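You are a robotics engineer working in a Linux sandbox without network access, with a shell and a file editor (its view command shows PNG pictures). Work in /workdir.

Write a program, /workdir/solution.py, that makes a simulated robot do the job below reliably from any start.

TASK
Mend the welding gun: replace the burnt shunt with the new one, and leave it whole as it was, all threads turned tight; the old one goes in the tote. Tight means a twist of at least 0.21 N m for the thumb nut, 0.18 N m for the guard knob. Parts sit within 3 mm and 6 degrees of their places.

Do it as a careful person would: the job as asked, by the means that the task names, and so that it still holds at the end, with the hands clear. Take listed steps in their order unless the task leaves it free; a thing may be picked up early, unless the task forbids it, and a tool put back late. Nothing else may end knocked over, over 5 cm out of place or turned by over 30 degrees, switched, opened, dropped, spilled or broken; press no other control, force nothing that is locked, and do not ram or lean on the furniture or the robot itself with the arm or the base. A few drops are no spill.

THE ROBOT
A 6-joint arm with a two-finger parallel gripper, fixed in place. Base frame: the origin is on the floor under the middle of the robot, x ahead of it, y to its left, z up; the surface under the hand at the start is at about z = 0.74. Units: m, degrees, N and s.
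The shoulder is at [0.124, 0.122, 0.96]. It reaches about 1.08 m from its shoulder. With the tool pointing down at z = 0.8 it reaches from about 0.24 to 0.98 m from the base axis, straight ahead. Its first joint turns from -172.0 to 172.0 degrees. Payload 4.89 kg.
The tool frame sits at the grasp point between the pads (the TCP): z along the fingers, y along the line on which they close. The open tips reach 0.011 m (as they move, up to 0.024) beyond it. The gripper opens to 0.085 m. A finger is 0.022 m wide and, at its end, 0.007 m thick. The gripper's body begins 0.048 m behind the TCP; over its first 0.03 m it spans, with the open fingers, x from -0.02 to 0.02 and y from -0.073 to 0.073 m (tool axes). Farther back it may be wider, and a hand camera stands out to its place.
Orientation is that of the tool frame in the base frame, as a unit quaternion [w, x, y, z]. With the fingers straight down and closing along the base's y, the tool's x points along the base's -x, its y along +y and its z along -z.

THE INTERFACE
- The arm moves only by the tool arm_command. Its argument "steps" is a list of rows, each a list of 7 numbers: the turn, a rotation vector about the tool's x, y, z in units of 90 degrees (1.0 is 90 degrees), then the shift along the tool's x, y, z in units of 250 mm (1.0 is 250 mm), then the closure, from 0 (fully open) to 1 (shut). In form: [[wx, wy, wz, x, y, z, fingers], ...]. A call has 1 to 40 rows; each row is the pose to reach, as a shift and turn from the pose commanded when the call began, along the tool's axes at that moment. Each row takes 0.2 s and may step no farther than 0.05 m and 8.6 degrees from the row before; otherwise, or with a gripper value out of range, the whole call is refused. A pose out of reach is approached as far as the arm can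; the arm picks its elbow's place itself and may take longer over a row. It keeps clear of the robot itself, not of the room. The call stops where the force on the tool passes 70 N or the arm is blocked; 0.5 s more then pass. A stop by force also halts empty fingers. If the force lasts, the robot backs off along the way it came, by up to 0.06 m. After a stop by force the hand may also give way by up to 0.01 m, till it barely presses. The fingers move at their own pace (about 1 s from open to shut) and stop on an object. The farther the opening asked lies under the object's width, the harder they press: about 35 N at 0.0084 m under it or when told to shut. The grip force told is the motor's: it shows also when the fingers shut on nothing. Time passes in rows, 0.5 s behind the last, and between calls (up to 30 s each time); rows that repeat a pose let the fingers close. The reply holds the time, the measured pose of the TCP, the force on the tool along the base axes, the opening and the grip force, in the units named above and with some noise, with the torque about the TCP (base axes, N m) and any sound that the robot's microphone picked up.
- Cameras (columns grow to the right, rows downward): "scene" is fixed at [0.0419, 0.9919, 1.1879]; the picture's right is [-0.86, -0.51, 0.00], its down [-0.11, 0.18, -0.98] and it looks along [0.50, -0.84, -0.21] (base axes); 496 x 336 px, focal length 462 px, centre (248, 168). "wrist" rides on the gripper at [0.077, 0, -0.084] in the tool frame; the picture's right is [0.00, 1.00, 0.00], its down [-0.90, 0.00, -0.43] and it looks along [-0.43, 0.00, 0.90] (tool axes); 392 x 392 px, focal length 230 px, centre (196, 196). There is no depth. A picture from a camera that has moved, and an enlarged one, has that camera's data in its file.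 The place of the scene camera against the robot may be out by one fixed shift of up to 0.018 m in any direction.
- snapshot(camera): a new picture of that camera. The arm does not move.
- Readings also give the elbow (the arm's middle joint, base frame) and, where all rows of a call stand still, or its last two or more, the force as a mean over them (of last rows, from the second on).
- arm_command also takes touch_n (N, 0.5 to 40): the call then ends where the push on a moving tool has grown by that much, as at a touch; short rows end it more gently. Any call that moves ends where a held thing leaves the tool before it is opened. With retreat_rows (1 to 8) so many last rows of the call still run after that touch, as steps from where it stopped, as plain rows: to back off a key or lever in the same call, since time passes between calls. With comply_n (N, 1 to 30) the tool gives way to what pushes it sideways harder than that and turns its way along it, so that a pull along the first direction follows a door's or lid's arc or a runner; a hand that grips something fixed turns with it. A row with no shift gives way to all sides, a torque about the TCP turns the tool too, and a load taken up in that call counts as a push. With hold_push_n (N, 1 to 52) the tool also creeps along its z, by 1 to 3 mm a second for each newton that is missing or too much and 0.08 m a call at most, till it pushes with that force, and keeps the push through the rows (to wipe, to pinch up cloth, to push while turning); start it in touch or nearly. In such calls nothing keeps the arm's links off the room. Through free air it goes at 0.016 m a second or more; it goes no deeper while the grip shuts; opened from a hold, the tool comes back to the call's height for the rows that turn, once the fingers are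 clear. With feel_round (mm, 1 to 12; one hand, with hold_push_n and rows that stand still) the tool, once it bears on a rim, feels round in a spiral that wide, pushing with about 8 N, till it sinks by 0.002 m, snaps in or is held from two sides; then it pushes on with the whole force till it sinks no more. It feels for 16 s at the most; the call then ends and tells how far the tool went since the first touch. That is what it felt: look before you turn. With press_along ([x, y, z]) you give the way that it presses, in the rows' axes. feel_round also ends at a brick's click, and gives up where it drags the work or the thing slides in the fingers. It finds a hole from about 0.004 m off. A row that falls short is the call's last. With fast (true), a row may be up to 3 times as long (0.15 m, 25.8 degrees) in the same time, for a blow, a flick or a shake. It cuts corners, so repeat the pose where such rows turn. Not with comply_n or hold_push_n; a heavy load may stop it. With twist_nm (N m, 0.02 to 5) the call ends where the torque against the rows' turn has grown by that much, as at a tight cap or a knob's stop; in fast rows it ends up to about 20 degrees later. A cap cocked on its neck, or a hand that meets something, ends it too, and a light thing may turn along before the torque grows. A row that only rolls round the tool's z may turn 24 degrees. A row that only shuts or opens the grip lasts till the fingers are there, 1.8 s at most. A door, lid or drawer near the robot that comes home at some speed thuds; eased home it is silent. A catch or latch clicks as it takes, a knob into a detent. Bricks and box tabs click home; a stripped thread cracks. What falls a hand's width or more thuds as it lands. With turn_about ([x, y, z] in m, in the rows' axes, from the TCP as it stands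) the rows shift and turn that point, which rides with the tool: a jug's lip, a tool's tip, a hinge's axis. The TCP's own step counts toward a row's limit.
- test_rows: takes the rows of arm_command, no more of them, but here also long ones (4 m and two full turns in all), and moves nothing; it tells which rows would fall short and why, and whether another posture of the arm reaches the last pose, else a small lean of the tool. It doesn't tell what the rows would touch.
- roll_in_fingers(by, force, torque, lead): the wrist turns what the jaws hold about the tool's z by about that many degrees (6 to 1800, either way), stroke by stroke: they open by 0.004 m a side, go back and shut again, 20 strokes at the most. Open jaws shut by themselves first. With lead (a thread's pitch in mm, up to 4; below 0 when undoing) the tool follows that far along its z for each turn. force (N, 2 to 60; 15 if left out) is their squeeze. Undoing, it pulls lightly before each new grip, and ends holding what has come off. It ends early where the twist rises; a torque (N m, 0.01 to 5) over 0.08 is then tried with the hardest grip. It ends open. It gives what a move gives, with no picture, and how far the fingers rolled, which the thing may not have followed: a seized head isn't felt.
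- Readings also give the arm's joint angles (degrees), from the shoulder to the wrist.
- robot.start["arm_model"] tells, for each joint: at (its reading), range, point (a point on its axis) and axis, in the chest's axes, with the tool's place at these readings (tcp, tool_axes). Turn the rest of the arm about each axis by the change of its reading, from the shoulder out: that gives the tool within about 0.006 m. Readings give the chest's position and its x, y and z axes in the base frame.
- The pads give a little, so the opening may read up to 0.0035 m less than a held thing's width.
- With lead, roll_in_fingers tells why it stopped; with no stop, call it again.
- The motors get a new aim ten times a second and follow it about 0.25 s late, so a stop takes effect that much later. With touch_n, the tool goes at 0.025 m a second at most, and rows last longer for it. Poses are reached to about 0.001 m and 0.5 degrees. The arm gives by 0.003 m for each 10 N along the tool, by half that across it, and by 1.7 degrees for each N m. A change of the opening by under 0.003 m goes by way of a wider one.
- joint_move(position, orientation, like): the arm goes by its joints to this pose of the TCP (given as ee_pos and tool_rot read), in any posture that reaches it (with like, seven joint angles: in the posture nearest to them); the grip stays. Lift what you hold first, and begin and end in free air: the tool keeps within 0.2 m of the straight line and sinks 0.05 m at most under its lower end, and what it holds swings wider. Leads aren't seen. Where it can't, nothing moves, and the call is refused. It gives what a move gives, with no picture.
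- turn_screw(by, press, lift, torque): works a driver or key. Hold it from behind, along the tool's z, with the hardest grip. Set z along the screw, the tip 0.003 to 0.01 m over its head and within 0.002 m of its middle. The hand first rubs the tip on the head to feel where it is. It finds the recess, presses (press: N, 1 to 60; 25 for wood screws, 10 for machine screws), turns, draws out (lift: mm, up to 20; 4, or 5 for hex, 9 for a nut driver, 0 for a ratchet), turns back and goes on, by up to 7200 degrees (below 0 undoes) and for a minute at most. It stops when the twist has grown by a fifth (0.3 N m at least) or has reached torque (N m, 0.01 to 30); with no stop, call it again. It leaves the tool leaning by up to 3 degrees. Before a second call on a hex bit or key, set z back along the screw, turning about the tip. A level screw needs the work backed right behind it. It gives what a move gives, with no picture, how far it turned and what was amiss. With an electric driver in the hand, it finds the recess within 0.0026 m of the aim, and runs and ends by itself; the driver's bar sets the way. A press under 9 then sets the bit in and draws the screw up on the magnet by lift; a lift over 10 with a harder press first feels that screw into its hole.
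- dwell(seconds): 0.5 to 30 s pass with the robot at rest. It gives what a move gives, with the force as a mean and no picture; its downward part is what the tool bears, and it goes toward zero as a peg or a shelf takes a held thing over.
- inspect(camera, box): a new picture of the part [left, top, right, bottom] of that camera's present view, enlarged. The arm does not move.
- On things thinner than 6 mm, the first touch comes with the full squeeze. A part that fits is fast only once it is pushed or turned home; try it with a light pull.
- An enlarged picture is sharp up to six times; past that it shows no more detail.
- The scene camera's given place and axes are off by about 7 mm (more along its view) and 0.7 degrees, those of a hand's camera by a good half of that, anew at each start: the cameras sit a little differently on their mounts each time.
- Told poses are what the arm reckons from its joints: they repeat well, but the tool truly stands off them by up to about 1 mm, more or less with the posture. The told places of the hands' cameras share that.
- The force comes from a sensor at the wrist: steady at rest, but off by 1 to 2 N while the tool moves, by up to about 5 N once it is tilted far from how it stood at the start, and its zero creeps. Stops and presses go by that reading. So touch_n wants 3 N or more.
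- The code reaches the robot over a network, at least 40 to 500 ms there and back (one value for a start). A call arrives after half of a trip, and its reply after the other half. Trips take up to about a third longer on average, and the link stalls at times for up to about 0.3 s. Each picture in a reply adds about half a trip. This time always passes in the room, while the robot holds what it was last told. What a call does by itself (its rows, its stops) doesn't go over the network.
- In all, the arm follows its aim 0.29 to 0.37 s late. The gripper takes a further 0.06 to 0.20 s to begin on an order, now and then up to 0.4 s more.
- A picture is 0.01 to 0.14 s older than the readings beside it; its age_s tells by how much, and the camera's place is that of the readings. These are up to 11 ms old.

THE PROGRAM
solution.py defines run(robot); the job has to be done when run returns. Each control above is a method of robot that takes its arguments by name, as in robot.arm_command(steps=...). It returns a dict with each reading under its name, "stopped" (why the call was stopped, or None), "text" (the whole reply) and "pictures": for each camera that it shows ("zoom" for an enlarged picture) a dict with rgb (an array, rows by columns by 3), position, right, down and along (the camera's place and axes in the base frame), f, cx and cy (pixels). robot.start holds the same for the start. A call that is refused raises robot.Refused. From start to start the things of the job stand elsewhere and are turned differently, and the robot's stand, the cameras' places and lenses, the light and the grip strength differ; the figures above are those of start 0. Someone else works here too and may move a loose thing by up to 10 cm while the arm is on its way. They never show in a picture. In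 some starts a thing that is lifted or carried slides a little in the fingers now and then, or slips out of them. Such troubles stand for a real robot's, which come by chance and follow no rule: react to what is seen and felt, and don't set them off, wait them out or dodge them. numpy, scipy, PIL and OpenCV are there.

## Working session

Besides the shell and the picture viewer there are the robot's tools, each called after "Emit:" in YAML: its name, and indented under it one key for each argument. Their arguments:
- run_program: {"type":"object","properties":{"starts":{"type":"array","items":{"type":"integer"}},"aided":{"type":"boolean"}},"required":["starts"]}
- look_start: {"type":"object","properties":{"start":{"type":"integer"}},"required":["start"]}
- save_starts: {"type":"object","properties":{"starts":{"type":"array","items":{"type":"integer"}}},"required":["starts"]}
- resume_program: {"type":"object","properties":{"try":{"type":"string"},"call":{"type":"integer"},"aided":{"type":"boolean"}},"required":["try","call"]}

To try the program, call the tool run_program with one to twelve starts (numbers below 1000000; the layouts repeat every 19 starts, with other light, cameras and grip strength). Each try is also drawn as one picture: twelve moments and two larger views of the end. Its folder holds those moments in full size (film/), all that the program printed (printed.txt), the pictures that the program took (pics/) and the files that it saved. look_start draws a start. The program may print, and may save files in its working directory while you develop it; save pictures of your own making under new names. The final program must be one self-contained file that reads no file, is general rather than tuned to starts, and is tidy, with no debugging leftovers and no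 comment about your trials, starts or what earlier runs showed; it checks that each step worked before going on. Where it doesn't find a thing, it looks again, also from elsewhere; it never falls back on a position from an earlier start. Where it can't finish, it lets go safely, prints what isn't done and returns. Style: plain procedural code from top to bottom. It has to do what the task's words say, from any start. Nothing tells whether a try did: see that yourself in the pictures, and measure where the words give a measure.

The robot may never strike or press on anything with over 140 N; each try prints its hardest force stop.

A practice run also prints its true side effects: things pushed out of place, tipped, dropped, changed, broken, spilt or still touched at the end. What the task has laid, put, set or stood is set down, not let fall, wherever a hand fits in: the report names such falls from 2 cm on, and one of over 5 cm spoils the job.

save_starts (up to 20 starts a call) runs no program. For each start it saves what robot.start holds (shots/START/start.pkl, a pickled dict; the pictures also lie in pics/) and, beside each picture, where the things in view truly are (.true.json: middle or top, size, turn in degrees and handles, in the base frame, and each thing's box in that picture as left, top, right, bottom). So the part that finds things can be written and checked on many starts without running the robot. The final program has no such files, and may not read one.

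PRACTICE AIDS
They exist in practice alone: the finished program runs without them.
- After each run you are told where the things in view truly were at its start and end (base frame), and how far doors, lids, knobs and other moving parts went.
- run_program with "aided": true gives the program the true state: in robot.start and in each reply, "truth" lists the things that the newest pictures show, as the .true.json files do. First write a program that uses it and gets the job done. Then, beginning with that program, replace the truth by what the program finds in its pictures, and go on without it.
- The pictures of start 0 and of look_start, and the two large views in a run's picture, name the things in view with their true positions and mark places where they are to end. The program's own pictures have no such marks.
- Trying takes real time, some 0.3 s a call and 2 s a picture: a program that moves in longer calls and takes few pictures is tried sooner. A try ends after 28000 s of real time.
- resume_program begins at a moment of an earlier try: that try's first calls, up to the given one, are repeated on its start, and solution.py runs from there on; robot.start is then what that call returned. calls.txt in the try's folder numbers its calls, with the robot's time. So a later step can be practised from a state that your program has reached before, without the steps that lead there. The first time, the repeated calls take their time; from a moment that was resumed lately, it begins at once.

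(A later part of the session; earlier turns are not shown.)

```bash
cd /workdir/dev; sed -n 560,1080p main.py
```

```text
        off_lane = np.hypot(x - LANE[0], y - LANE[1])
        merit = 1.5 * min(0.2, apart(place, now.parts["new shunt"].place)) - np.hypot(x, y)
        merit = -4 * off_lane if part.kind is WASHER else merit - (off_lane < 0.1 + part.kind.size[1] / 2)
        merit -= sum(apart(place, tool) < 0.06 for tool in now.blocked) + max(0.0, 1.2 - elbow_room(place[:3, 3]))
        if (merit + 0.32 < best_merit or (x > 0.08 and abs(y) < 0.42)
                or spare_reach(raised(place @ inv(part.kind.hold), 0.05)) < 0.015):
            continue
        room = min(clearance(apply(place, outline), (part.name,)).min() - 0.012,
                   clearance(apply(place, hand), (part.name,)).min())
        if room > 0.008 and merit + 8 * min(room, 0.04) > best_merit:
            best, best_merit = place, merit + 8 * min(room, 0.04)
    if best is None:
        raise Setback(f"there is no room on the bench for the {part.name}")
    return best


# ---------------------------------------------------------------- seeing

def make_view(picture):
    told = np.eye(4)
    told[:3, :3] = Rotation.from_matrix(np.column_stack([picture[k] for k in ("right", "down", "along")])).as_matrix()
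    told[:3, 3] = picture["position"]
    image = np.asarray(picture["rgb"], np.float32)
    return Record(told=told, camera=told, image=image, seen=np.ones(image.shape[:2], np.float32),
                  f=picture["f"], centre=np.array([picture["cx"], picture["cy"]]) - 0.5)


def project(view, points, camera=None):
    local = apply(inv(view.camera if camera is None else camera), points)
    return view.centre + view.f * local[..., :2] / np.maximum(local[..., 2:], 1e-3)


def sample(image, pixels):
    x, y = np.moveaxis(np.clip(pixels, -1e4, 1e4).astype(np.float32), -1, 0)
    return cv2.remap(image, x, y, cv2.INTER_LINEAR)


def hide(view, points):
    hull = cv2.convexHull(np.clip(project(view, points), -1e4, 1e4).astype(np.int32))
    cv2.fillConvexPoly(view.seen, hull, 0.0)


def hand_view(picture, tool, opening):
    """A view from the wrist camera, with the hand masked out."""
    view = make_view(picture)
    view.camera = view.told @ now.camera_error
    half, tip = opening / 2, FINGER_REACH - 2.4 * max(0.0, opening - 0.012) ** 2
    finger = lattice((-0.012, 0.012), (half, half + 0.012), (tip, tip - 0.04))
    knuckle = np.vstack([lattice((-0.012, 0.012), (half + 0.002, half + 0.038), tip - 0.041),
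                         lattice(0.012, (0.4 * half, 0.09), -0.06)])
    palm = lattice((-0.02, 0.02), (0, 0.02), (-0.048, -0.08))
    for points in (finger, knuckle, palm):
        for side in (1, -1):
            hide(view, apply(tool, points * [1, side, 1]))
    return view


def look(wanted=None, at=None, radius=0.0):
    """A new wrist view, enlarged round the point `at` if one is given; a held part is masked unless it is wanted."""
    if at is None:
        picture = now.robot.snapshot(camera="wrist")["pictures"]["wrist"]
    else:
        camera = now.tool @ now.mount @ now.camera_error
        size = now.lens.image.shape[0]
        half = min(size / 2, now.lens.f * radius / apply(inv(camera), at)[2])
        middle = np.clip(project(now.lens, at, camera), half, size - half)
        box = [int(value) for value in (*(middle - half), *(middle + half))]
        picture = now.robot.inspect(camera="wrist", box=box)["pictures"]["zoom"]
    now.tool = make_view(picture).told @ inv(now.mount)
    view = hand_view(picture, now.tool, now.reading["opening"])
    if now.held is not None and now.held is not wanted:
        hide(view, apply(now.tool @ now.hold, corners(now.held.kind)))
    return view


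def trace(view, kind, place, reach):
    """Search across the outline, up to reach pixels, for the picture's edges.

    Gives the model points that met one, the pixels and normals there, and how many points are in view.
    """
    xy, outward, wall = kind.edges[:, :2], kind.edges[:, 2:4], kind.edges[:, 4]
    facing = ((apply(inv(place), view.camera[:3, 3])[:2] - xy) * outward).sum(1) > 0
    points = np.column_stack([xy, kind.top - wall * facing])
    pixels = project(view, apply(place, points))
    along = project(view, apply(place, points + 1e-4 * np.column_stack([-outward[:, 1], outward[:, 0], 0 * wall])))
    normals = unit(along - pixels)[:, ::-1] * [1, -1]
    offsets = np.arange(-reach - 1, reach + 1.01, 0.25)
    lines = pixels[:, None] + offsets[:, None] * normals[:, None]
    profile = sample(cv2.GaussianBlur(view.image, (0, 0), 0.7), lines)
    slope, offsets = norm(profile[:, 4:] - profile[:, :-4], axis=2), offsets[2:-2]
    crests = slope * (slope >= maximum_filter1d(slope, 9, axis=1))
    crests[:, [0, -1]] = 0.0
    peak = np.argmax(crests / (crests + 20) * np.exp(-(offsets / reach) ** 2), axis=1)
    strength = crests[np.arange(len(peak)), peak]
    weights = np.clip(slope - 0.6 * strength[:, None], 0, None) * (abs(offsets - offsets[peak, None]) < 1.8)
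    found = pixels + normals * ((weights @ offsets) / (weights.sum(1) + 1e-9))[:, None]
    visible = sample(view.seen, lines[:, len(offsets) // 2 - 4:len(offsets) // 2 + 9]).min(1) > 0.99
    good = visible & (strength > 4)
    return points[good], found[good], normals[good], visible.sum()


def misfit(view, place, traced, camera=None):
    points, found, normals, _ = traced
    return ((project(view, apply(place, points), camera) - found) * normals).sum(1)


def pixels_per_metre(view, place):
    return view.f / max(apply(inv(view.camera), place[:3, 3])[2], 0.03)


def refine(view, kind, place, free):
    """Fit the outline to the picture; also give the shares of it that lie on edges and that are in view.

    A part lying level may shift and yaw; a free one may also rise and tilt.
    """
    spread = np.array([0.01, 0.01, 0.01, 0.1, 0.1, 0.1])
    loose = np.array([True, True, free, free, free, not kind.is_round])
    scale = pixels_per_metre(view, place)
    tolerance = max(0.8, 0.0004 * scale)
    face = raised(np.eye(4), kind.top)

    def moved(values):
        shift = np.zeros(6)
        shift[loose] = values * spread[loose]
        return place @ face @ nudge(shift) @ inv(face)

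    values = np.zeros(loose.sum())
    for reach in np.linspace(max(3.0, 2.0 * kind.cells[1] * scale), 2 * tolerance, 4):
        traced = trace(view, kind, moved(values), reach)
        if len(traced[0]) < 0.25 * len(kind.edges):
            return place, 0.0, 0.0
        values = least_squares(lambda v: np.append(misfit(view, moved(v), traced), v), values,
                               loss="cauchy", f_scale=reach / 4).x
    on_edges = np.sum(abs(misfit(view, moved(values), traced)) < tolerance)
    return moved(values), on_edges / traced[3], traced[3] / len(kind.edges)


def edge_field(image, faint):
    """The edges' directions at full length where they are not faint, and their squared strength.

    The angles are doubled, which makes light-to-dark and dark-to-light alike.
    """
    doubled = (((cv2.Sobel(image, -1, 1, 0) + 1j * cv2.Sobel(image, -1, 0, 1)) / 8) ** 2).sum(-1)
    return doubled / (abs(doubled) + faint ** 2), abs(doubled)


def candidates(view, kind, near, radius, swing):
    """The likeliest level places within radius and swing (degrees) of `near`, by outline and colour."""
    cell = float(np.clip(1.5 / pixels_per_metre(view, near), *kind.cells))
    margin = int(norm(kind.size[:2]) / 2 / cell) + 2
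    span = int(radius / cell)
    axis = np.arange(-span - margin, span + margin + 1) * cell
    level = pose(*near[:3, 3], heading(near))
    pixels = project(view, apply(level, lattice(axis, axis, kind.top))).reshape(len(axis), len(axis), 2)
    blur = max(0.5, 0.5 * cell * pixels_per_metre(view, near))
    flat = sample(cv2.GaussianBlur(view.image, (0, 0), blur), pixels)
    seen = cv2.erode(sample(view.seen, pixels), np.ones((5, 5))) > 0.99
    edges, strength = edge_field(flat, 1 + 0.025 * flat.mean(-1))
    even_colour = kind.colour(flat) / (1 + strength / kind.grain ** 2)
    features = np.dstack([edges.real, edges.imag, even_colour]).astype(np.float32)
    features[~seen] = 0.0

    yaws = [0] if kind.is_round else np.arange(-swing, swing + 1, 2.5)
    best = np.full((2 * span + 1, 2 * span + 1), -1.0)
    best_yaw = np.zeros_like(best)
    for yaw in yaws:
        turn = np.exp(1j * np.radians(yaw))
        normal = (kind.edges[:, 2:4] @ [1, 1j] * turn) ** 2
        template = np.zeros((2 * margin + 1, 2 * margin + 1, 3), np.float32)
        for channel, (points, weight) in enumerate([(kind.edges, 0.7 * normal.real), (kind.edges, 0.7 * normal.imag),
                                                    (kind.face, 0.3)]):
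            spots = points[:, :2] @ [1, 1j] * turn / cell + margin * (1 + 1j)
            np.add.at(template, (np.rint(spots.imag).astype(int), np.rint(spots.real).astype(int), channel),
                      weight / len(points))
        score = cv2.matchTemplate(features, template, cv2.TM_CCORR)
        best_yaw[score > best] = yaw
        best = np.maximum(best, score)

    places = []
    for _ in range(4):
        _, score, _, (column, row) = cv2.minMaxLoc(best)
        if score > (0.4 if kind.is_round else 0.3):
            places.append((score, level @ pose((column - span) * cell, (row - span) * cell, 0,
                                               best_yaw[row, column])))
        cv2.circle(best, (column, row), 5 if kind.is_round else 10, -1.0, -1)
    return places


def find(view, part, near, radius, swing=90, lifts=(0.0,)):
    """The part's place in this view, or None. With several lifts to try, its height and tilt are measured too.

    The less sure its whereabouts are, the better the picture has to fit.
    """
    kind = part.kind
    found = [candidate for lift in lifts for candidate in candidates(view, kind, raised(near, lift), radius, swing)]
    best, best_merit = None, np.interp(radius, (0.012, 0.2), (1.1 if part.on_gun else 1.2, 1.5))
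    if part.lost and now.held is not part:
        best_merit = 1.5
    for score, guess in sorted(found, key=lambda candidate: -candidate[0])[:6]:
        place, support, in_view = refine(view, kind, guess, len(lifts) > 1)
        if in_view >= (0.55 if kind.is_round else 0.4) and min(1.0, score / in_view) + support > best_merit:
            best, best_merit = place, min(1.0, score / in_view) + support
    return best


def look_closely(part, near, radius, lifts=(0.0,)):
    """Find a part that is expected within radius of a place close under the hand."""
    top = apply(near, (0, 0, part.kind.top)) if part.kind.is_round else None
    return find(look(part, top, radius + 0.022), part, near, radius, 20, lifts)


def settled(place):
    """The place made level, and put on a known surface if it is at about that height."""
    levels = now.gun[2, 3] + np.array([0.0] + [box[4] for box in GUN + SEATED_SHUNT])
    level = levels[np.argmin(abs(levels - place[2, 3]))]
    return pose(*place[:2, 3], level if abs(level - place[2, 3]) < 0.004 else place[2, 3], heading(place))


def level_place(part, guess):
    """Look down on a guessed place; give the part's own if it lies about level there, else None."""
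    stand_over(apply(pose(*guess[:3, 3], now.work_yaw), (-0.05, 0, 0)), 0.22)
    place = look_closely(part, guess, 0.025, (-0.012, -0.006, 0.0, 0.006, 0.012))
    if place is None or tilt(place) > 15 or place[2, 3] < now.gun[2, 3] - 0.005:
        return None
    return settled(place) if tilt(place) < (10 if part.kind.is_round else 6) else place


def seek(part):
    """Look for a big thing that stands level: from above its last place, then from higher up and round about."""
    near = pose(*part.place[:2, 3], now.gun[2, 3], now.work_yaw)
    for dx, dy, height in [(0, 0, 0.21), (0, 0, 0.32), (-0.12, 0.15, 0.3), (-0.12, -0.15, 0.3),
                           (0.1, -0.2, 0.32), (0.1, 0.2, 0.32), (-0.2, 0, 0.3)]:
        stand_over(near[:3, 3] + now.gun[:3, :2] @ (dx, dy), height)
        place = find(look(), part, near, 1.2 * height)
        if place is not None:
            part.place, part.lost = place, False
            return True
    return False


# ---------------------------------------------------------------- searching for a part that has gone astray

def overview(ends):
    """Four views from high above, in a zigzag along the way between two points."""
    middle = pose(*ends.mean(0)[:2], now.gun[2, 3], now.work_yaw)
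    half = 0.1 + abs(apply(inv(middle), ends[0])[1])
    views = []
    for x, y in zip((-0.05, 0.03, -0.05, 0.03), np.linspace(-half, half, 4)):
        travel(uncramped(middle @ pointing_down(x, y, 0.35, 0)))
        views.append(look())
    return views


def picture_way(part, place, destination):
    """Picture the way that a part is about to go, so as to see where it ends up should it fall."""
    open_for(part)
    ends = np.array([place[:3, 3], destination[:3, 3]])
    return Record(ends=ends, place=place, views=overview(ends))


def change(part, old, new):
    """How much each pixel of the new view, unlike the old, seems to show the part: from 0 to 1."""
    kind = part.kind
    rows, columns = np.indices(new.seen.shape)
    rays = np.dstack([(np.dstack([columns, rows]) - new.centre) / new.f, np.ones(rows.shape)])
    pixels = project(old, apply(new.camera, 0.42 * rays))
    was = sample(old.image, pixels)
    new.seen *= sample(old.seen, pixels) > 0.99
    gain = np.median(was[new.seen > 0] / (new.image[new.seen > 0] + 1))
    was, present = np.minimum([was, gain * new.image], 255 * min(1.0, gain))
    low, high = cv2.erode(was, np.ones((3, 3))), cv2.dilate(was, np.ones((3, 3)))
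    surely, or_shadow = (np.maximum(present - high, shade * low - present).max(-1) for shade in (0.75, 1.0))
    changed = np.float32(0.75 * np.clip(surely / 20 - 0.25, 0, 1) + 0.25 * np.clip(or_shadow / 25 - 0.2, 0, 1))
    former = project(new, apply(part.memory.place, corners(kind) * (1.6 if kind.is_round else 1.1)))
    cv2.fillConvexPoly(changed, cv2.convexHull(former.astype(np.int32)), float(not kind.is_round))
    return changed * new.seen * (kind.is_round or kind.tint(new.image))


def oddity(part, view):
    """Likewise from one view alone: away from all known things, what stands out or has the part's tint."""
    for x0, x1, y0, y1, top in FIXTURES:
        hide(view, apply(now.gun, lattice((x0, x1), (y0, y1), (0, top))))
    for other in now.parts.values():
        if other is not part:
            hide(view, apply(other.place, corners(other.kind) + 0.008 * np.sign(corners(other.kind))))
    if not part.kind.is_round:
        return view.seen * part.kind.tint(view.image)
    usual = np.float32(cv2.medianBlur(np.uint8(view.image), 41))
    return view.seen * np.clip(4 * norm(view.image - usual, axis=-1) / (norm(usual, axis=-1) + 30) - 0.2, 0, 1)


def sightings(part):
    """Views, with maps of where they may show the part: along its way, over its likeliest place, and round about."""
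    views = overview(part.memory.ends)
    yield views, [change(part, old, new) for old, new in zip(part.memory.views, views)]
    yield views, [oddity(part, view) for view in views]
    round_about = apply(now.gun, [(-0.22, 0, 0), *lattice((0, -0.22), (0.32, -0.32), 0)])
    for centre in (part.place[:3, 3], *round_about):
        views = overview(centre[None])
        yield views, [oddity(part, view) for view in views]


def likely_points(part, views, maps):
    """The points on the bench or the gun, likeliest first, on which the maps agree; a small part is a lone spot."""
    axis, bench = np.arange(-0.45, 0.45, 0.005), now.gun[2, 3]
    centre = np.mean([view.camera[:2, 3] for view in views], axis=0)
    grid = lattice(axis, axis, np.arange(0.008, 0.15, 0.007)) + [*centre, bench]
    grid = grid[(grid[:, 2] < bench + 0.02) | (clearance(grid, (part.name,), GUN) < 0.04)]
    grid = grid[norm(grid[:, :2] - now.shoulder[:2], axis=1) < REACH]
    ring = cv2.circle(np.zeros((45, 45), np.uint8), (22, 22), 22, 1)
    score = 0.0
    for view, shown in zip(views, maps):
        if part.kind.is_round:
            shown = cv2.GaussianBlur(cv2.morphologyEx(shown, cv2.MORPH_OPEN, np.ones((3, 3))), (0, 0), 4)
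            shown = np.maximum(shown - 0.7 * cv2.dilate(shown, ring), 0.0)
        else:
            shown = cv2.GaussianBlur(shown, (0, 0), 12)
        score += map_coordinates(shown ** 0.7, project(view, grid).T[::-1], order=1)
    points = []
    while score.max() > 0.8 and len(points) < (4 if part.kind.is_round else 2):
        points.append(grid[np.argmax(score)])
        score[norm(grid[:, :2] - points[-1][:2], axis=1) < 1.1 * part.kind.size[0]] = 0.0
    return points


def best_pose(kind, merit, bounds, rolls):
    """The greatest merit and its pose, within bounds on a part's middle, pitch and yaw, and in any range of roll."""
    def cost(values):
        return -merit(values[:3].T, Rotation.from_euler("xyz", values[[5, 3, 4]].T, degrees=True).as_matrix())

    best = min((differential_evolution(cost, [*bounds, span], popsize=30, maxiter=150, tol=0.001, seed=seed,
                                       polish=False, vectorized=True, updating="deferred")
                for seed, span in enumerate(rolls)), key=lambda result: result.fun)
    turn = Rotation.from_euler("xyz", best.x[[5, 3, 4]], degrees=True).as_rotvec()
    return -best.fun, nudge([*best.x[:3], *turn]) @ pose(z=-kind.size[2] / 2)


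def fit_silhouettes(kind, views, maps, point, rolls):
    """The merit and the pose, near one of the rolls, in which a big part covers its silhouettes and least beside."""
    fields = []
    for view, shown in zip(views, maps):
        mask = cv2.morphologyEx(np.uint8(shown > 0.4), cv2.MORPH_OPEN, np.ones((2, 2)), anchor=(0, 0))
        outside = cv2.distanceTransform(1 - mask, cv2.DIST_L2, 3)
        fields.append(view.seen * (1.7 / (outside + 1) - 0.7))

    def areas(view, turns):
        return abs(unit(view.camera[:3, 3] - point) @ turns @ kind.skin[:, 3:].T)

    def merit(middles, turns):
        points = middles[:, None] + (kind.skin[:, :3] - [0, 0, kind.size[2] / 2]) @ turns.transpose(0, 2, 1)
        covered = sum(areas(view, turns) * sample(field, project(view, points)) for view, field in zip(views, fields))
        return covered.sum(1) - np.clip(now.gun[2, 3] - points[..., 2].min(1), 0, None)

    heights = now.gun[2, 3] + np.array([0.01, 0.16])
    bounds = [*np.add.outer(point[:2], (-0.07, 0.07)), heights, (-60, 60), (-20, 200)]
    best, lying = best_pose(kind, merit, bounds, [(roll_by - 40, roll_by + 40) for roll_by in rolls])
    return best / sum(areas(view, lying[:3, :3]).sum() for view in views), lying


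def fit_drums(kind, views, point):
    """The merit and the pose, any way up, in which a round part best follows the edges and colours of close views.

    Edges that all run one way count for little, since any straight thing has them.
    """
    fields = []
    for view in views:
        millimetre = pixels_per_metre(view, pose(*point)) / 1000
        image = cv2.GaussianBlur(view.image, (0, 0), 0.25 * millimetre)
        edges = edge_field(image, (6 + 0.08 * image.mean(-1)) / millimetre)[0]
        field = np.float32(np.dstack([edges.real, edges.imag, kind.tint(image)]) * view.seen[..., None])
        fields.append(np.mean([cv2.GaussianBlur(field, (0, 0), blur * millimetre) for blur in (0.4, 1.2)], axis=0))

    def merit(middles, turns):
        axes = turns[:, :, 2]
        feet = (middles - axes * kind.top / 2)[:, None]
        support = length = colour = 0.0
        for view, field in zip(views, fields):
            sight = unit(view.camera[:3, 3] - middles)
            side = unit(np.cross(axes, sight))
            frames = np.stack([np.cross(side, axes), side, axes], 1)
            row = np.rint(np.degrees(np.arcsin((sight * axes).sum(1))) / 3 + 30).astype(int)
            start, end = (project(view, feet + (kind.lines[:, :3] + share * kind.lines[:, 3:]) @ frames)
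                          for share in (-0.5, 0.5))
            spans = (end - start) @ [1, 1j]
            ways, lengths = np.exp(2j * np.angle(spans)), abs(spans) * kind.in_sight[row]
            on_edges = -lengths * (sample(field, (start + end) / 2) @ [1, -1j, 0] * ways).real
            support += on_edges.sum(1) - 0.8 * abs((on_edges * ways).sum(1))
            length += lengths.sum(1) - 0.8 * abs((lengths * ways).sum(1))
            colour += (sample(field, project(view, feet + kind.probes @ frames))[..., 2] * kind.shares[row]).sum(1)
        return support / length + 0.6 * colour / len(views)

    heights = np.maximum(point[2] + np.array([-0.02, 0.02]), now.gun[2, 3] + kind.top / 2 + np.array([-0.002, 0.012]))
    bounds = [*np.add.outer(point[:2], (-0.022, 0.022)), heights, (0, 0), (-230, 230)]
    return best_pose(kind, merit, bounds, [(0, 90 if kind.two_faced else 180)] * 6)


def is_another(part, middle):
    """Whether another small part is known to be there."""
    gaps = [middle - middle_of(other.kind, other.place) for other in now.parts.values()
            if other.kind.is_round and other is not part]
    return any(norm(gap[:2]) < 0.02 and abs(gap[2]) < 0.009 for gap in gaps)


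def examine(part, point):
    """Look closely at a point from three sides; give the merit and the pose of a round part's best fit there."""
    kind, views = part.kind, []
    for station in [(-0.06, -0.11, 0), (0.04, 0, 0), (-0.06, 0.11, 0)]:
        stand_over(apply(pose(*point, now.work_yaw), station), 0.22)
        views.append(look(part, point, 0.055))
    rough = fit_drums(kind, views, point)
    merit, lying = max(rough, fit_drums(kind, views, middle_of(kind, rough[1])), key=lambda option: option[0])
    if is_another(part, middle_of(kind, lying)):
        return 0.0, lying
    level = level_at(kind, middle_of(kind, lying), now.work_yaw)
    if lying[2, 2] > 0 and tilt(lying) < 10:
        return merit, settled(level)
    if lying[2, 2] > 0 and tilt(lying) < 40 and 0.5 < merit < 0.95:     # a middling fit leaves the tilt in doubt
        return merit, first([level_place(part, level), lying])
    return merit, lying


def size_up(part, views, maps, point):
    """The merit and the pose of a big part's best fit at this point; where it lies level, a close look settles it.

    One that is not level and has nothing to lean on lies on its side or back.
    """
    kind = part.kind
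    merit, lying = fit_silhouettes(kind, views, maps, point, range(0, 360, 45))
    place = level_place(part, level_at(kind, middle_of(kind, lying), heading(lying)))
    if place is not None and norm(middle_of(kind, place) - middle_of(kind, lying)) < 0.015:
        return 1.0, place
    if lying[2, 2] > 0.6 and clearance(apply(lying, kind.skin[:, :3]), (part.name,)).min() > 0.015:
        return fit_silhouettes(kind, views, maps, point, range(90, 271, 45))
    return merit, lying


def locate(part):
    """The pose, any way up, of a part that has gone astray; the longer the search, the poorer a fit will do."""
    kind, best, checked = part.kind, 0.0, []
    open_for(part)
    for count, (views, maps) in enumerate(sightings(part)):
        enough = kind.likeness - 0.02 * count
        former = [middle_of(kind, part.memory.place)] if kind.is_round else []
        for point in likely_points(part, views, maps) + former:
            if best > enough or kind.is_round and any(norm(point - other) < 0.015 for other in checked):
                continue
            checked.append(point)
            merit, lying = examine(part, point) if kind.is_round else size_up(part, views, maps, point)
            if merit > best:
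                best, part.place = merit, lying
        if best > enough:
            return part.place
    raise Setback(f"the {part.name} is nowhere to be seen")


# ---------------------------------------------------------------- finding the gun

def gun_from_scene():
    """Where the fixed camera sees the most yellow at the guard's height, within the arm's reach."""
    view = make_view(now.robot.snapshot(camera="scene")["pictures"]["scene"])
    axis = np.arange(-0.9, 0.9, 0.005)
    grid = lattice(axis, axis, BENCH_Z + 0.11).reshape(len(axis), len(axis), 3)
    rgb = sample(view.image, project(view, grid))
    yellow = is_yellow(rgb) * (rgb[..., 1] - rgb[..., 2])
    yellow = cv2.GaussianBlur(yellow * (abs(norm(grid[..., :2], axis=2) - 0.65) < 0.25), (0, 0), 8)
    return grid[np.unravel_index(np.argmax(yellow), yellow.shape)][:2]


def find_gun():
    """Find the guard with the wrist camera; the teal transformer tells which way round the gun stands."""
    guard = now.parts["guard"]
    x, y = gun_from_scene()
    ahead = np.degrees(np.arctan2(*now.robot.start["ee_pos"][1::-1]))
    stations = [(np.hypot(x, y) - 0.03, np.degrees(np.arctan2(y, x)))]
    stations += [(0.6, ahead + side) for side in (0, 30, -30, 60, -60)]
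    for distance, bearing in stations:
        go(pose(yaw=bearing) @ pointing_down(distance, 0, BENCH_Z + 0.36, 180))
        view = look()
        place = find(view, guard, pose(*now.tool[:2, 3], BENCH_Z + guard.offset[2]), 0.3, lifts=(-0.004, 0.004))
        if place is not None:
            place = pose(*place[:2, 3], BENCH_Z + guard.offset[2], heading(place))

            def teal(gun):
                top = lattice(np.linspace(0.03, 0.11, 9), np.linspace(0.07, 0.16, 9), SHELF[2])
                return np.mean(sample(view.image, project(view, apply(gun, top))[None]) @ [-1, 2, -1])

            set_gun(max((place @ pose(z=-guard.offset[2], yaw=turn) for turn in (0, 180)), key=teal))
            return
    raise Setback("the gun is nowhere to be seen")


def set_gun(gun):
    now.gun = gun
    now.work_yaw = min((heading(gun), heading(gun) + 180),
                       key=lambda yaw: abs(wrist_angle(pointing_down(*gun[:3, 3], yaw))))
    for part in now.parts.values():
        part.seat = pose(*apply(gun, part.offset), now.work_yaw)
        if part.on_gun:
            part.place = part.seat


def feel_height():
    """Touch the guard's top to learn the true height of the work."""
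    set_opening(0.008)
    top = now.parts["guard"].offset[2] + GUARD.top
    touch = pointing_down(*apply(now.gun, (-0.045, 0, top + FINGER_REACH)), now.work_yaw)
    travel(raised(touch, 0.035))
    if not lower(raised(touch, -0.03)):
        raise Setback("the guard was not felt")
    set_gun(raised(now.gun, now.tool[2, 3] - touch[2, 3]))
    rise()
    set_opening(FULL_OPENING)


def calibrate():
    """Fit the wrist camera's error and the gun's place to the guard's outline in views from all round."""
    guard = now.parts["guard"]
    views, mounts = [], []
    for station in [(0, 0, 0.23, -90), (0, 0, 0.23, 90), (0, 0, 0.23, 0), (0, 0, 0.185, 0),
                    (0.1, 0.25, 0.38, 0), (0.1, -0.25, 0.38, 0)]:
        travel(pose(*now.gun[:3, 3], now.work_yaw) @ pointing_down(*station))
```

```bash
cd /workdir/dev; sed -n 1080,1581p main.py
```

```text
        travel(pose(*now.gun[:3, 3], now.work_yaw) @ pointing_down(*station))
        tool = now.tool
        views.append(look())
        mounts.append(inv(tool) @ views[-1].told)
    now.mount[:3, 3] = np.mean(mounts, axis=0)[:3, 3]
    now.mount[:3, :3] = Rotation.from_matrix(np.array(mounts)[:, :3, :3]).mean().as_matrix()

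    def unpack(values):
        return now.camera_error @ nudge(values[:6] / 1000), pose(values[6] / 1000, values[7] / 1000, 0, values[8] / 10)

    def misfits(values):
        error, shift = unpack(values)
        return np.concatenate([misfit(view, guard.seat @ shift, edges, view.told @ error)
                               for view, edges in zip(views, traced)])

    values = np.zeros(9)
    for reach in (16, 10, 6, 3, 2, 2):
        error, shift = unpack(values)
        for view in views:
            view.camera = view.told @ error
        traced = [trace(view, GUARD, guard.seat @ shift, reach) for view in views]
        values = least_squares(misfits, values, loss="cauchy", f_scale=reach / 6).x
    if np.sum(abs(misfits(values)) < 0.8) < 0.5 * len(views) * len(GUARD.edges):
        raise Setback("the guard's outline does not fit the pictures")
    now.camera_error, shift = unpack(values)
    set_gun(guard.seat @ shift @ inv(guard.seat) @ now.gun)
    return views[-2:]


def survey():
    """Find the gun, the new shunt and the tote."""
    find_gun()
    feel_height()
    views = calibrate()
    for part, side in ((now.parts["tote"], -0.3), (now.parts["new shunt"], 0.3)):
        found = [find(view, part, now.gun, 0.55) for view in views]
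        found = [place for place in found if place is not None]
        part.place = found[0] if found else now.gun @ pose(y=side)
        if not found and not seek(part):
            raise Setback(f"the {part.name} is nowhere to be seen")


# ---------------------------------------------------------------- taking and setting down

def shut_on(part):
    """Grip the part; a nut or washer by its flats, since its corners give a poor hold."""
    kind = part.kind
    for remaining in reversed(range(3)):
        set_opening(kind.shut_to)
        width = now.reading["opening"]
        fits = abs(width - kind.width) < 0.005
        if fits and (width < kind.flats or not remaining):
            return
        set_opening(open_width(kind))
        if not fits:
            raise Setback(f"the fingers shut to {1000 * width:.0f} mm, which is not the {part.name}")
        roll(15 if now.reading["joint angles"][6] > -100 else -15, 0.0)


def take_hold(part, hold):
    now.held, now.hold, now.grip, part.on_gun = part, hold, now.reading["opening"], False


def comes_free(part):
    """Try to lift the held part off its stud; where it is fast, ease back and let go."""
    start = now.tool
    if not move(raised(start, part.kind.pin + 0.004), step=0.002, touch_n=6 if part.kind.pitch else 15):
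        return True
    move(start)
    leave_on_gun(part)
    return False


def leave_on_gun(part):
    release()
    part.on_gun, part.place = True, raised(part.seat, part.gap)


def release():
    part, now.held = now.held, None
    part.place = pose(*(now.tool @ now.hold)[:3, 3], heading(now.tool @ now.hold))
    set_opening(open_width(part.kind))


def hover_height(kind):
    """How far above the grasp the fingertips are clear of the part."""
    return kind.size[2] + FINGER_REACH - kind.hold[2, 3] + 0.008


STANCES = np.array([pointing_down(0, 0, 0, 0) @ turned(about_x=slope) @ turned(about_y=lean)
                    for slope, lean in product(range(-24, 25, 8), range(-60, 61, 4))])
SIDEWAYS = (*range(60, 121, 15), *range(240, 301, 15))      # yaws in which the wrist leans clear of gun and robot


def most_upright(kind, hold, width):
    """The hand's best stance for setting down a part that is held askew.

    Gives how awkward it is (in degrees), and the hold on a level place just under part and fingers.
    """
    ups = STANCES[:, 2, :3]
    tips, body, foot = ((points @ ups.T).min(0) for points in
                        (finger_tips(width), hand_body(width), apply(hold, kind.skin[:, :3])))
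    upright = abs(ups @ hold[:3, 2]) if kind.two_faced else ups @ hold[:3, 2]
    left, lean = np.degrees(np.arccos(np.clip([upright, -ups[:, 2]], -1, 1)))
    on_end = (abs(ups @ hold[:3, 0]) > 0.7) & (not kind.is_round)
    left[left > np.where(on_end, 65, 125)] = 180        # it would fall back on its head
    awkward = (np.maximum(left, 10) + 0.25 * lean + 1000 * np.maximum(foot - tips, 0)
               + 360 * (body < np.minimum(tips, foot) + 0.006))
    best = np.argmin(awkward)
    under = pose(*middle_of(kind, STANCES[best] @ hold)[:2], min(tips[best], foot[best]))
    return awkward[best], inv(STANCES[best]) @ under


def askew_grasps(part, lying):
    """The ways to grip the part as it lies: merit, tool pose, the pose to come from, and the opening."""
    kind = part.kind
    floor = apply(lying, kind.skin[:, :3])[:, 2].min()
    for (middle, line, width), side in product(kind.handles, (1, -1)):
        x, y, slope = side * lying[:3, :3] @ line
        straight = (pointing_down(*apply(lying, middle), np.degrees(np.arctan2(y, x)) + 90)
                    @ turned(about_x=-np.degrees(np.arcsin(np.clip(slope, -0.5, 0.5)))))
        for lean, shift in product((-28, -14, 0, 15, 30, 45, 60), (-0.007, 0.0, 0.007)):
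            tool = straight @ turned(about_y=lean) @ pose(shift, 0, -0.012)
            tool = raised(tool, max(0.0, floor + 0.003 - apply(tool, finger_tips(width))[:, 2].min()))
            hold = inv(tool) @ lying
            x, y, z = apply(hold, kind.skin[:, :3]).T
            palm = (z + 0.03 + 0.5 * np.clip(abs(x) - 0.02, 0, 0.06)).min()
            fingers = np.max([abs(x) - 0.016, width / 2 + 0.005 - abs(y), z - 0.022], axis=0).min()
            beside, _, beyond = apply(hold, middle)
            drawbacks = (1.3e-4 * most_upright(kind, hold, width)[0] + 4e-7 * lean ** 2 - 3 * min(palm, fingers, 0.0)
                         + 0.3 * abs(beside) + max(0.0, beyond - 0.015) + 0.023 * kind.weight * abs(middle[0])
                         + 0.2 * max(0.0, abs(slope) - 0.6))
            above = pose(*-0.06 * straight[:3, 2]) @ tool
            yield ease(part, lying, tool, width + 0.018) - drawbacks, tool, above, width + 0.018


def lift_out(part, height):
    """Lift the held part; where it catches under something, draw it aside toward more room. Tell whether it came."""
    for _ in range(4):
        start = now.tool
        if not move(raised(start, height - start[2, 3]), step=0.004, touch_n=12):
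            return True
        move(raised(start, 0.001), step=0.004, touch_n=12)
        lying = start @ now.hold
        points = np.vstack([apply(lying, part.kind.skin[:, :3]), apply(start, finger_tips(now.grip))])
        x, y = max(circle(0, 0, 0.012, 12)[:, :2], key=lambda shift: np.minimum(
            clearance(points + [*shift, 0], (part.name,), fixtures_beside(part, lying)), 0.01).sum())
        move(pose(x, y) @ now.tool, step=0.002, touch_n=8)
    return False


def fetch(part, lying):
    """Try to grip a part that lies askew and to set it on the open bench, as upright as the hand can."""
    kind, spot = part.kind, free_spot(part)
    memory = picture_way(part, lying, spot)
    _, grasp, above, opening = max(askew_grasps(part, lying), key=lambda option: option[0])
    now.blocked.append(grasp)           # should this fail, the hand will come another way
    set_opening(opening)
    travel(above)
    if lower(grasp):
        move(pose(*0.002 * unit((above - grasp)[:3, 3])) @ now.tool)
    if norm((now.tool - grasp)[:3, 3]) < 0.014:
        set_opening(0.0)
    if 0.003 < now.reading["opening"] < opening - 0.005:
        take_hold(part, inv(now.tool) @ lying)
        span = norm(apply(now.hold, kind.skin[:, :3]), axis=1).max()        # it may swing down this far
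        if lift_out(part, now.gun[2, 3] + CARRY_HEIGHT + span):
            now.blocked.pop()
            part.memory, now.hold = memory, most_upright(kind, now.hold, now.grip)[1]
            set_down(part, spot, span / 2, SIDEWAYS)
            return
        now.held = None
    set_opening(opening)
    move(above @ inv(grasp) @ now.tool, step=0.005, touch_n=15)


def is_on_stud(part, place):
    return apart(place, part.seat) < 0.004 and tilt(place) < 10 and -0.004 < (place - part.seat)[2, 3] < part.kind.pin


def is_at_hand(part, place):
    """Whether the part stands level here, with room for the usual grasp."""
    kind = part.kind
    if place[2, 2] < 0.99999 or not kind.is_round and place[2, 3] > now.gun[2, 3] + 0.006:
        return False
    return ease(part, place, hand_pose(part, place, kind.hold), open_width(kind)) > -0.008


def recover(part):
    """Find a part that has gone astray, and see to it that it stands level where the hand can take it."""
    for _ in range(3):
        lying = locate(part)
        part.on_gun = lying[2, 2] > 0 and is_on_stud(part, lying)
        if part.on_gun or is_at_hand(part, lying):
            part.place, part.lost = pose(*lying[:3, 3], heading(lying)), False
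            return
        fetch(part, lying)
    raise Setback(f"the {part.name} does not stand level yet")


def approach(part, just_seen=False):
    """Bring the open fingers just above the part and measure where it is; give the pose of the grasp."""
    kind = part.kind
    open_for(part)
    for _ in range(TRIES):
        hover = raised(hand_pose(part, part.place, kind.hold), hover_height(kind))
        travel(hover)
        place = look_closely(part, part.place, 0.012 if kind.is_round or part.on_gun else 0.1)
        if place is None and not just_seen:
            part.lost = True
            just_seen = not (part.on_gun or kind.is_round) and seek(part)
            if just_seen:
                continue
            now.blocked.append(hover)
            raise Setback(f"the {part.name} is not where it was")
        part.place = part.place if place is None else place
        grasp = hand_pose(part, part.place, kind.hold)
        if apart(grasp, hover) < 0.015 and abs(wrap(heading(grasp) - heading(hover))) < 20:
            go(raised(grasp, hover_height(kind)))
            return grasp
    raise Setback(f"the {part.name} does not stay in one place")


def reach_down(part, grasp):
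    if lower(grasp) and now.tool[2, 3] > grasp[2, 3] + 0.002:
        now.blocked.append(now.tool)
        raise Setback(f"the fingers met something beside the {part.name}")


def new_grip(axis, wrist):
    """Turn the open hand by whole facets to about this wrist angle, with the TCP at the place `axis`."""
    roll(FACET * round((now.reading["joint angles"][6] - wrist) / FACET), axis[2, 3] - now.tool[2, 3])
    if apart(now.tool, axis) > 0.0008 or tilt(now.tool) > 0.8:
        move(pointing_down(*axis[:3, 3], heading(now.tool)))


def stroke(part, direction):
    """One swing of the wrist on a thread, upward (1) or downward (-1); tell whether the twist stopped it."""
    kind = part.kind
    new_grip(raised(part.seat @ inv(kind.hold), part.gap), direction * SWING)
    shut_on(part)
    turn = now.reading["joint angles"][6] + direction * SWING
    part.gap = min(part.gap + kind.pitch * turn / 360, kind.thread)
    part.place = raised(part.seat, part.gap)
    return roll(turn, kind.pitch * turn / 360, twist_nm=0.3 if direction < 0 else 2.0)


def unscrew(part):
    """Undo it stroke by stroke; near the thread's end, try after each whether it comes away."""
    kind = part.kind
    for _ in range(15):
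        stroke(part, 1)
        if part.gap < kind.thread - kind.pitch / 2:
            set_opening(open_width(kind))
            continue
        take_hold(part, kind.hold)
        if comes_free(part):
            return
    raise Setback(f"the {part.name} does not come off its thread")


def record_stud(part):
    """A nut or the knob shows exactly where its stud is, and so where the parts under it belong."""
    for other in now.parts.values():
        if other.kind.is_round and other.offset[:2] == part.offset[:2]:
            other.seat = pose(*part.place[:2, 3], other.seat[2, 3], now.work_yaw)
    front, rear = (now.parts[name].seat[:3, 3] for name in ("front nut", "rear nut"))
    yaw = np.degrees(np.arctan2(*(rear - front)[1::-1]))
    shunt = now.parts["new shunt"]
    shunt.seat = pose(*(front + rear)[:2] / 2, shunt.seat[2, 3], yaw)


def take(part, destination):
    """Get the part into the hand and clear of its stud."""
    if now.held is part:
        return
    was_lost = part.lost
    if was_lost:
        recover(part)
    part.memory = picture_way(part, part.place, destination)
    grasp = approach(part, was_lost)
    part.memory.place, on_gun = part.place, part.on_gun
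    part.lost = not on_gun              # a grasp that fails may upset a loose part
    reach_down(part, grasp)
    if on_gun and part.kind.pitch:
        record_stud(part)
        unscrew(part)
    else:
        shut_on(part)
        part.lost = False
        take_hold(part, part.kind.hold)
        if on_gun and not comes_free(part):
            raise Setback(f"the {part.name} sticks on its studs")


def foot_height(place):
    """How far the held part's underside is above this place."""
    return (now.tool @ now.hold)[2, 3] - place[2, 3]


def set_down(part, place, doubt=0.0, turns=None):
    """Lower the held part till it bears, and let go only if that is at about the place's height."""
    goal = hand_pose(part, place, now.hold, turns)
    sag = 0.01 + 0.12 * part.kind.size[0] + doubt       # how much lower it may hang if it has slid
    travel(raised(goal, sag + 0.005))
    if not lower(raised(goal, -0.008 - doubt)) or foot_height(place) > sag:
        now.blocked.append(now.tool)
        raise Setback(f"the {part.name} found no level place to stand")
    release()
    part.place[2, 3] = place[2, 3]


def park(part):
    """Lay the part aside; the rear washer has its shortest way to the transformer's top."""
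    spot = pose(*apply(now.gun, SHELF), now.work_yaw)
    if part.name != "rear washer" or any(apart(spot, tool) < 0.03 for tool in now.blocked):
        spot = free_spot(part)
    take(part, spot)
    set_down(part, spot)
    rise()


def discard(part):
    """Lay the part in the tote, which is looked at again from just above its rim."""
    tote = now.parts["tote"]
    take(part, tote.place)
    now.aside = tote.name
    for _ in range(TRIES):
        travel(raised(hand_pose(part, tote.place, now.hold), TOTE.top + 0.025))
        place = look_closely(tote, tote.place, 0.12)
        if place is None:
            seek(tote)
            continue
        moved, tote.place = apart(place, tote.place), place
        if moved < 0.008:
            set_down(part, raised(place, TOTE_FLOOR))
            rise()
            break
    now.aside = None
    if now.held is part:
        raise Setback("the tote does not stay in one place")
    place = look_closely(part, part.place, 0.03)
    if place is None or apart(place, tote.place) > 0.04:
        raise Setback(f"the {part.name} is not seen in the tote")


# ---------------------------------------------------------------- putting together

def measure_hold(part):
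    """See how the part sits in the fingers; where it has not slid, only its sideways place is in doubt."""
    usual = now.tool @ part.kind.hold
    place = look_closely(part, now.tool @ now.hold, 0.012, (0.002, -0.001, -0.004, -0.007, -0.01))
    if place is None or tilt(place @ inv(usual)) > 8:
        raise Setback(f"the {part.name} does not sit well in the fingers")
    if part.kind.is_round and tilt(place @ inv(usual)) < 3.5 and abs(place[2, 3] - usual[2, 3]) < 0.002:
        level = look_closely(part, usual, 0.012)
        place = place if level is None else level
    now.hold = inv(now.tool) @ place


def slip_on(part):
    """Lower the held part over its stud, as far as its seat or the start of its thread."""
    kind = part.kind
    rest = raised(part.seat, kind.thread if kind.pitch else 0.0)
    margin = 0.002 if kind.pitch else 0.003
    for _ in range(3):
        travel(raised(hand_pose(part, part.seat, now.hold), kind.pin + 0.008 + 0.04 * kind.size[0]))
        measure_hold(part)
        goal = hand_pose(part, rest, now.hold)
        go(raised(goal, part.seat[2, 3] + kind.pin + 0.005 - rest[2, 3]))
        lower(raised(goal, -0.005))
        if foot_height(rest) > margin:
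            command([[0] * 6] * 5, hold_push_n=8, feel_round=4)
            if foot_height(rest) > margin:
                move(raised(now.tool, 0.002))
                lower(raised(now.tool, -foot_height(rest) - 0.005))
        if abs(foot_height(rest)) <= margin:
            return
        go(raised(now.tool, kind.pin + 0.014 - foot_height(part.seat)), step=0.004)
    raise Setback(f"the {part.name} does not go onto its stud")


def start_thread(part):
    """Turn the held part back and then on under a light push, and try it with a light pull."""
    for wrist in (-SWING, SWING):
        axis = pose(*(now.tool @ now.hold)[:3, 3])
        goal = axis @ pose(yaw=now.reading["joint angles"][6] - wrist) @ inv(axis) @ now.tool
        move(goal, pivot=now.hold[:3, 3], hold_push_n=5)
    part.gap = part.kind.thread - part.kind.pitch * 2 * SWING / 360
    if comes_free(part):
        raise Setback(f"the {part.name} did not take on its thread")


def tighten(part):
    """Run it down by quick strokes; the last turns are made by feel, till the twist is reached twice over."""
    kind = part.kind
    seated = part.seat @ inv(kind.hold)
    while part.gap > 1.5 * kind.pitch:
        stopped = stroke(part, -1)
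        set_opening(open_width(kind))
        if stopped:
            break
    reached = 0
    for _ in range(12):
        new_grip(raised(seated, min(part.gap, kind.pitch) / 2), 0)
        reading = note(now.robot.roll_in_fingers(by=720, force=20, torque=kind.torque, lead=1000 * kind.pitch))
        set_opening(open_width(kind))
        reached = reached + 1 if "rose to the torque" in reading["text"] else 0
        if reached == 2:
            part.gap = 0.0
            return
    raise Setback(f"the {part.name} does not get tight")


def is_seated(part, place):
    """The shunt, copper on copper, is seen less exactly than the rest; but its two studs leave it no play."""
    slack = 2 if part.kind is NEW_SHUNT else 1
    return place is not None and norm((place - part.seat)[:3, 3]) < 0.003 * slack and tilt(place) < 5 * slack


def check_seat(part):
    """Look whether the part sits where it belongs; if it does not seem to, look once more from higher up."""
    kind = part.kind
    go(raised(now.tool, hover_height(kind)))
    travel(raised(hand_pose(part, part.seat, kind.hold), hover_height(kind)))
    part.place = part.seat
    if not (is_seated(part, look_closely(part, part.seat, 0.006, (0.0, 0.003)))
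            or is_seated(part, level_place(part, part.seat))):
        part.lost = True
        raise Setback(f"the {part.name} is not seen on its seat")


def fit(part):
    kind = part.kind
    if now.held is part:
        park(part)
    if part.lost or not part.on_gun:
        take(part, part.seat)
        slip_on(part)
        if kind.pitch:
            start_thread(part)
        else:
            leave_on_gun(part)
    elif kind.pitch:
        reach_down(part, approach(part))
    if kind.pitch:
        tighten(part)
    check_seat(part)


# ---------------------------------------------------------------- the job

def persist(action, *arguments):
    """Carry out one step, beginning anew from above after a setback."""
    deadline = now.reading["time_s"] + PATIENCE
    for attempt in range(TRIES):
        try:
            if attempt and now.gun is not None:
                rise()
            return action(*arguments)
        except Setback as why:
            if attempt == TRIES - 1 or now.reading["time_s"] > deadline:
                raise
            print(f"Trying again: {why}.")


def withdraw():
    """Set down whatever is held and take the hand up and away from the gun."""
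    if now.held is not None:
        persist(park, now.held)
    rise()
    travel(pointing_down(*apply(now.gun, (-0.05, 0, 0.3)), now.work_yaw))


def run(robot):
    start = robot.start
    now.robot, now.closure, now.held, now.gun, now.aside, now.blocked = robot, 0.0, None, None, None, []
    note(start)
    now.shoulder = np.add(start["chest position"], start["arm_model"]["point"][0])
    now.lens = make_view(start["pictures"]["wrist"])
    now.mount, now.camera_error = inv(now.tool) @ now.lens.told, np.eye(4)
    now.parts = {name: Record(name=name, kind=kind, offset=offset, place=None, gap=0.0, lost=False,
                              on_gun=name not in ("new shunt", "tote"))
                 for name, kind, offset in PARTS}

    fasteners = ["knob", "guard", "front nut", "rear nut", "front washer", "rear washer"]
    steps = [("find the gun, the tote and the new shunt", survey)]
    steps += [(f"take off the {name}", park, now.parts[name]) for name in fasteners]
    steps += [("lay the burnt shunt in the tote", discard, now.parts["burnt shunt"])]
    steps += [(f"fit the {name}", fit, now.parts[name]) for name in ["new shunt", *reversed(fasteners)]]
    try:
        while steps:
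            persist(*steps[0][1:])
            print(f"Done: {steps.pop(0)[0]}.")
    except (Setback, robot.Refused) as why:
        print(f"Stopped: {why}. Not done: {'; '.join(step[0] for step in steps)}.")
    try:
        if now.gun is not None:
            withdraw()
    except (Setback, robot.Refused) as why:
        print(f"The hand could not be taken clear: {why}.")
```

```bash
cd /workdir; grep -v "^   #" runs/040_start57/log.txt | grep -v "^   @\|STATE\|CAL\|HOLD" | cut -c1-190 | tail -90
```

```text
Done: find the gun, the tote and the new shunt.
DROP knob at [-0.19  -0.119  0.063]
Trying again: the knob was let go on purpose.
   POINTS knob [[-0.185, -0.103, 0.008], [0.005, -0.018, 0.127]] TRUE [([-0.187, -0.109, 0.013], 46, 47)]
   EXAM knob @16 0.75 ([-0.187, -0.108, 0.012], [56.0, 0.0, 160.0]) from [-0.185, -0.103, 0.008]
   LOCATE knob ([-0.187, -0.108, 0.012], [56.0, 0.0, 160.0]) TRUE [([-0.187, -0.109, 0.013], 46, 47)] t 252.0
   FETCH knob merit 0.0068 ease 0.0091 tcp [-0.184, -0.099, 0.025] h -110 up [0.5, -0.0, -0.87] w 0.048 awk 14 stance up [-0.28, 0.0, -0.96]
   LIFT True calls 2 shift [0.001, 0.0]
   POINTS knob [] TRUE [([-0.19, -0.119, 0.011], -124, 0)]
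   EXAM knob @27 0.85 ([-0.19, -0.118, 0.012], [0.0, 0.0, 180.0]) from [-0.187, -0.108, 0.012]
   LOCATE knob ([-0.19, -0.118, 0.012], [0.0, 0.0, 180.0]) TRUE [([-0.19, -0.119, 0.011], -124, 0)] t 374.9
Done: take off the knob.
DROP guard at [0.    0.    0.151]
Trying again: the guard was let go on purpose.
   POINTS guard [[-0.004, -0.006, 0.12], [0.166, -0.101, 0.008]] TRUE [([-0.001, -0.001, 0.112], -2, 8)]
   SILH 0.74 ([-0.0, -0.004, 0.106], [1.0, 7.0, 179.0])
   LOCATE guard ([-0.001, -0.001, 0.112], [8.0, 2.0, 179.0]) TRUE [([-0.001, -0.001, 0.112], -2, 8)] t 521.7
Done: take off the guard.
Done: take off the front nut.
DROP rear nut at [-0.105 -0.16   0.15 ]
Trying again: the rear nut was let go on purpose.
   POINTS rear nut [[-0.156, -0.162, 0.008]] TRUE [([-0.156, -0.166, 0.014], -4, 90)]
   EXAM rear nut @64 1.13 ([-0.157, -0.165, 0.013], [89.0, 0.0, 86.0]) from [-0.156, -0.162, 0.008]
   LOCATE rear nut ([-0.157, -0.165, 0.013], [89.0, 0.0, 86.0]) TRUE [([-0.156, -0.166, 0.014], -4, 90)] t 924.9
   FETCH rear nut merit 0.0028 ease 0.0086 tcp [-0.154, -0.165, 0.025] h -4 up [0.0, 0.0, -1.0] w 0.0474 awk 45 stance up [0.87, 0.0, -0.5]
   LIFT True calls 2 shift [0.0, -0.0]
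   POINTS rear nut [[-0.187, -0.244, 0.008], [-0.172, -0.164, 0.008]] TRUE [([-0.187, -0.246, 0.009], -169, 0)]
   EXAM rear nut @75 1.25 ([-0.187, -0.246, 0.009], [0.0, 0.0, 180.0]) from [-0.187, -0.244, 0.008]
   LOCATE rear nut ([-0.187, -0.246, 0.009], [0.0, 0.0, 180.0]) TRUE [([-0.187, -0.246, 0.009], -169, 0)] t 1058.8
Done: take off the rear nut.
Done: take off the front washer.
Done: take off the rear washer.
Done: lay the burnt shunt in the tote.
Done: fit the new shunt.
Trying again: the rear washer is not where it was.
   POINTS rear washer [[0.077, 0.146, 0.099], [0.087, 0.181, 0.043], [0.107, 0.211, 0.008], [0.112, 0.156, 0.008]] TRUE [([-0.17, 0.0, 0.005], -19, 0), ([0.078, 0.148, 0.093], -19, 0)]
   EXAM rear washer @116 1.16 ([0.078, 0.148, 0.093], [0.0, 0.0, 180.0]) from [0.077, 0.146, 0.099]
   LOCATE rear washer ([0.078, 0.148, 0.093], [0.0, 0.0, 180.0]) TRUE [([-0.17, 0.0, 0.005], -19, 0), ([0.078, 0.148, 0.093], -19, 0)] t 1506.3
Done: fit the rear washer.
DROP front washer at [-0.171  0.001  0.107]
Trying again: the front washer was let go on purpose.
   POINTS front washer [] TRUE [([-0.171, 0.001, 0.005], -21, 0)]
   EXAM front washer @136 1.18 ([-0.17, 0.001, 0.005], [0.0, 0.0, 180.0]) from [-0.171, 0.0, 0.005]
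   LOCATE front washer ([-0.17, 0.001, 0.005], [0.0, 0.0, 180.0]) TRUE [([-0.171, 0.001, 0.005], -21, 0)] t 1661.2
DROP front washer at [-0.172  0.001  0.107]
Trying again: the front washer was let go on purpose.
   POINTS front washer [] TRUE [([-0.17, 0.001, 0.005], -12, 0)]
   EXAM front washer @148 1.19 ([-0.17, 0.002, 0.005], [0.0, 0.0, 180.0]) from [-0.171, 0.001, 0.005]
   LOCATE front washer ([-0.17, 0.002, 0.005], [0.0, 0.0, 180.0]) TRUE [([-0.17, 0.001, 0.005], -12, 0)] t 1747.6
Done: fit the front washer.
Done: fit the rear nut.
Trying again: the front nut is not seen on its seat.
   POINTS front nut [[-0.068, 0.003, 0.099], [-0.048, -0.027, 0.05], [-0.033, 0.008, 0.022], [-0.038, -0.062, 0.008]] TRUE [([-0.065, -0.001, 0.095], -19, 0)]
   EXAM front nut @180 0.95 ([-0.065, -0.0, 0.091], [0.0, 0.0, 180.0]) from [-0.068, 0.003, 0.099]
   LOCATE front nut ([-0.065, -0.0, 0.091], [0.0, 0.0, 180.0]) TRUE [([-0.065, -0.001, 0.095], -19, 0)] t 2270.3
Trying again: the hand met something on its way.
Trying again: the hand met something on its way.
Trying again: the hand met something on its way.
Trying again: the front nut slipped out of the fingers.
   POINTS front nut [[0.116, -0.037, 0.043], [0.081, -0.032, 0.099], [0.151, -0.037, 0.008]] TRUE [([-0.065, -0.001, 0.095], -19, 0)]
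   EXAM front nut @192 0.38 ([0.083, -0.006, 0.056], [41.0, 0.0, -153.0]) from [0.116, -0.037, 0.043]
   EXAM front nut @195 0.0 ([0.065, 0.001, 0.094], [1.0, 0.0, -22.0]) from [0.081, -0.032, 0.099]
   EXAM front nut @198 0.12 ([0.147, -0.042, 0.038], [119.0, 0.0, -90.0]) from [0.151, -0.037, 0.008]
   EXAM front nut @201 0.95 ([-0.065, -0.0, 0.091], [0.0, 0.0, 180.0]) from [-0.063, -0.0, 0.091]
   LOCATE front nut ([-0.065, -0.0, 0.091], [0.0, 0.0, 180.0]) TRUE [([-0.065, -0.001, 0.095], -19, 0)] t 2432.7
Trying again: the hand met something on its way.
Trying again: the front nut slipped out of the fingers.
   POINTS front nut [] TRUE [([-0.065, -0.001, 0.095], -18, 0)]
   EXAM front nut @213 0.95 ([-0.065, -0.0, 0.091], [0.0, 0.0, 180.0]) from [-0.063, -0.001, 0.091]
   LOCATE front nut ([-0.065, -0.0, 0.091], [0.0, 0.0, 180.0]) TRUE [([-0.065, -0.001, 0.095], -18, 0)] t 2523.7
Trying again: the hand met something on its way.
Trying again: the hand met something on its way.
DROP front nut at [-0.066  0.001  0.089]
Trying again: the front nut was let go on purpose.
   POINTS front nut [[0.116, -0.041, 0.043]] TRUE [([-0.065, -0.001, 0.095], -18, 0), ([0.065, -0.0, 0.095], 160, 0)]
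   EXAM front nut @225 0.39 ([0.083, -0.004, 0.057], [63.0, 0.0, -172.0]) from [0.116, -0.041, 0.043]
   EXAM front nut @228 0.94 ([-0.065, 0.0, 0.097], [0.0, 0.0, 180.0]) from [-0.063, 0.001, 0.091]
   LOCATE front nut ([-0.065, 0.0, 0.097], [0.0, 0.0, 180.0]) TRUE [([-0.065, -0.001, 0.095], -18, 0), ([0.065, -0.0, 0.095], 160, 0)] t 2643.5
Stopped: the front nut is not seen on its seat. Not done: fit the front nut; fit the guard; fit the knob.
```

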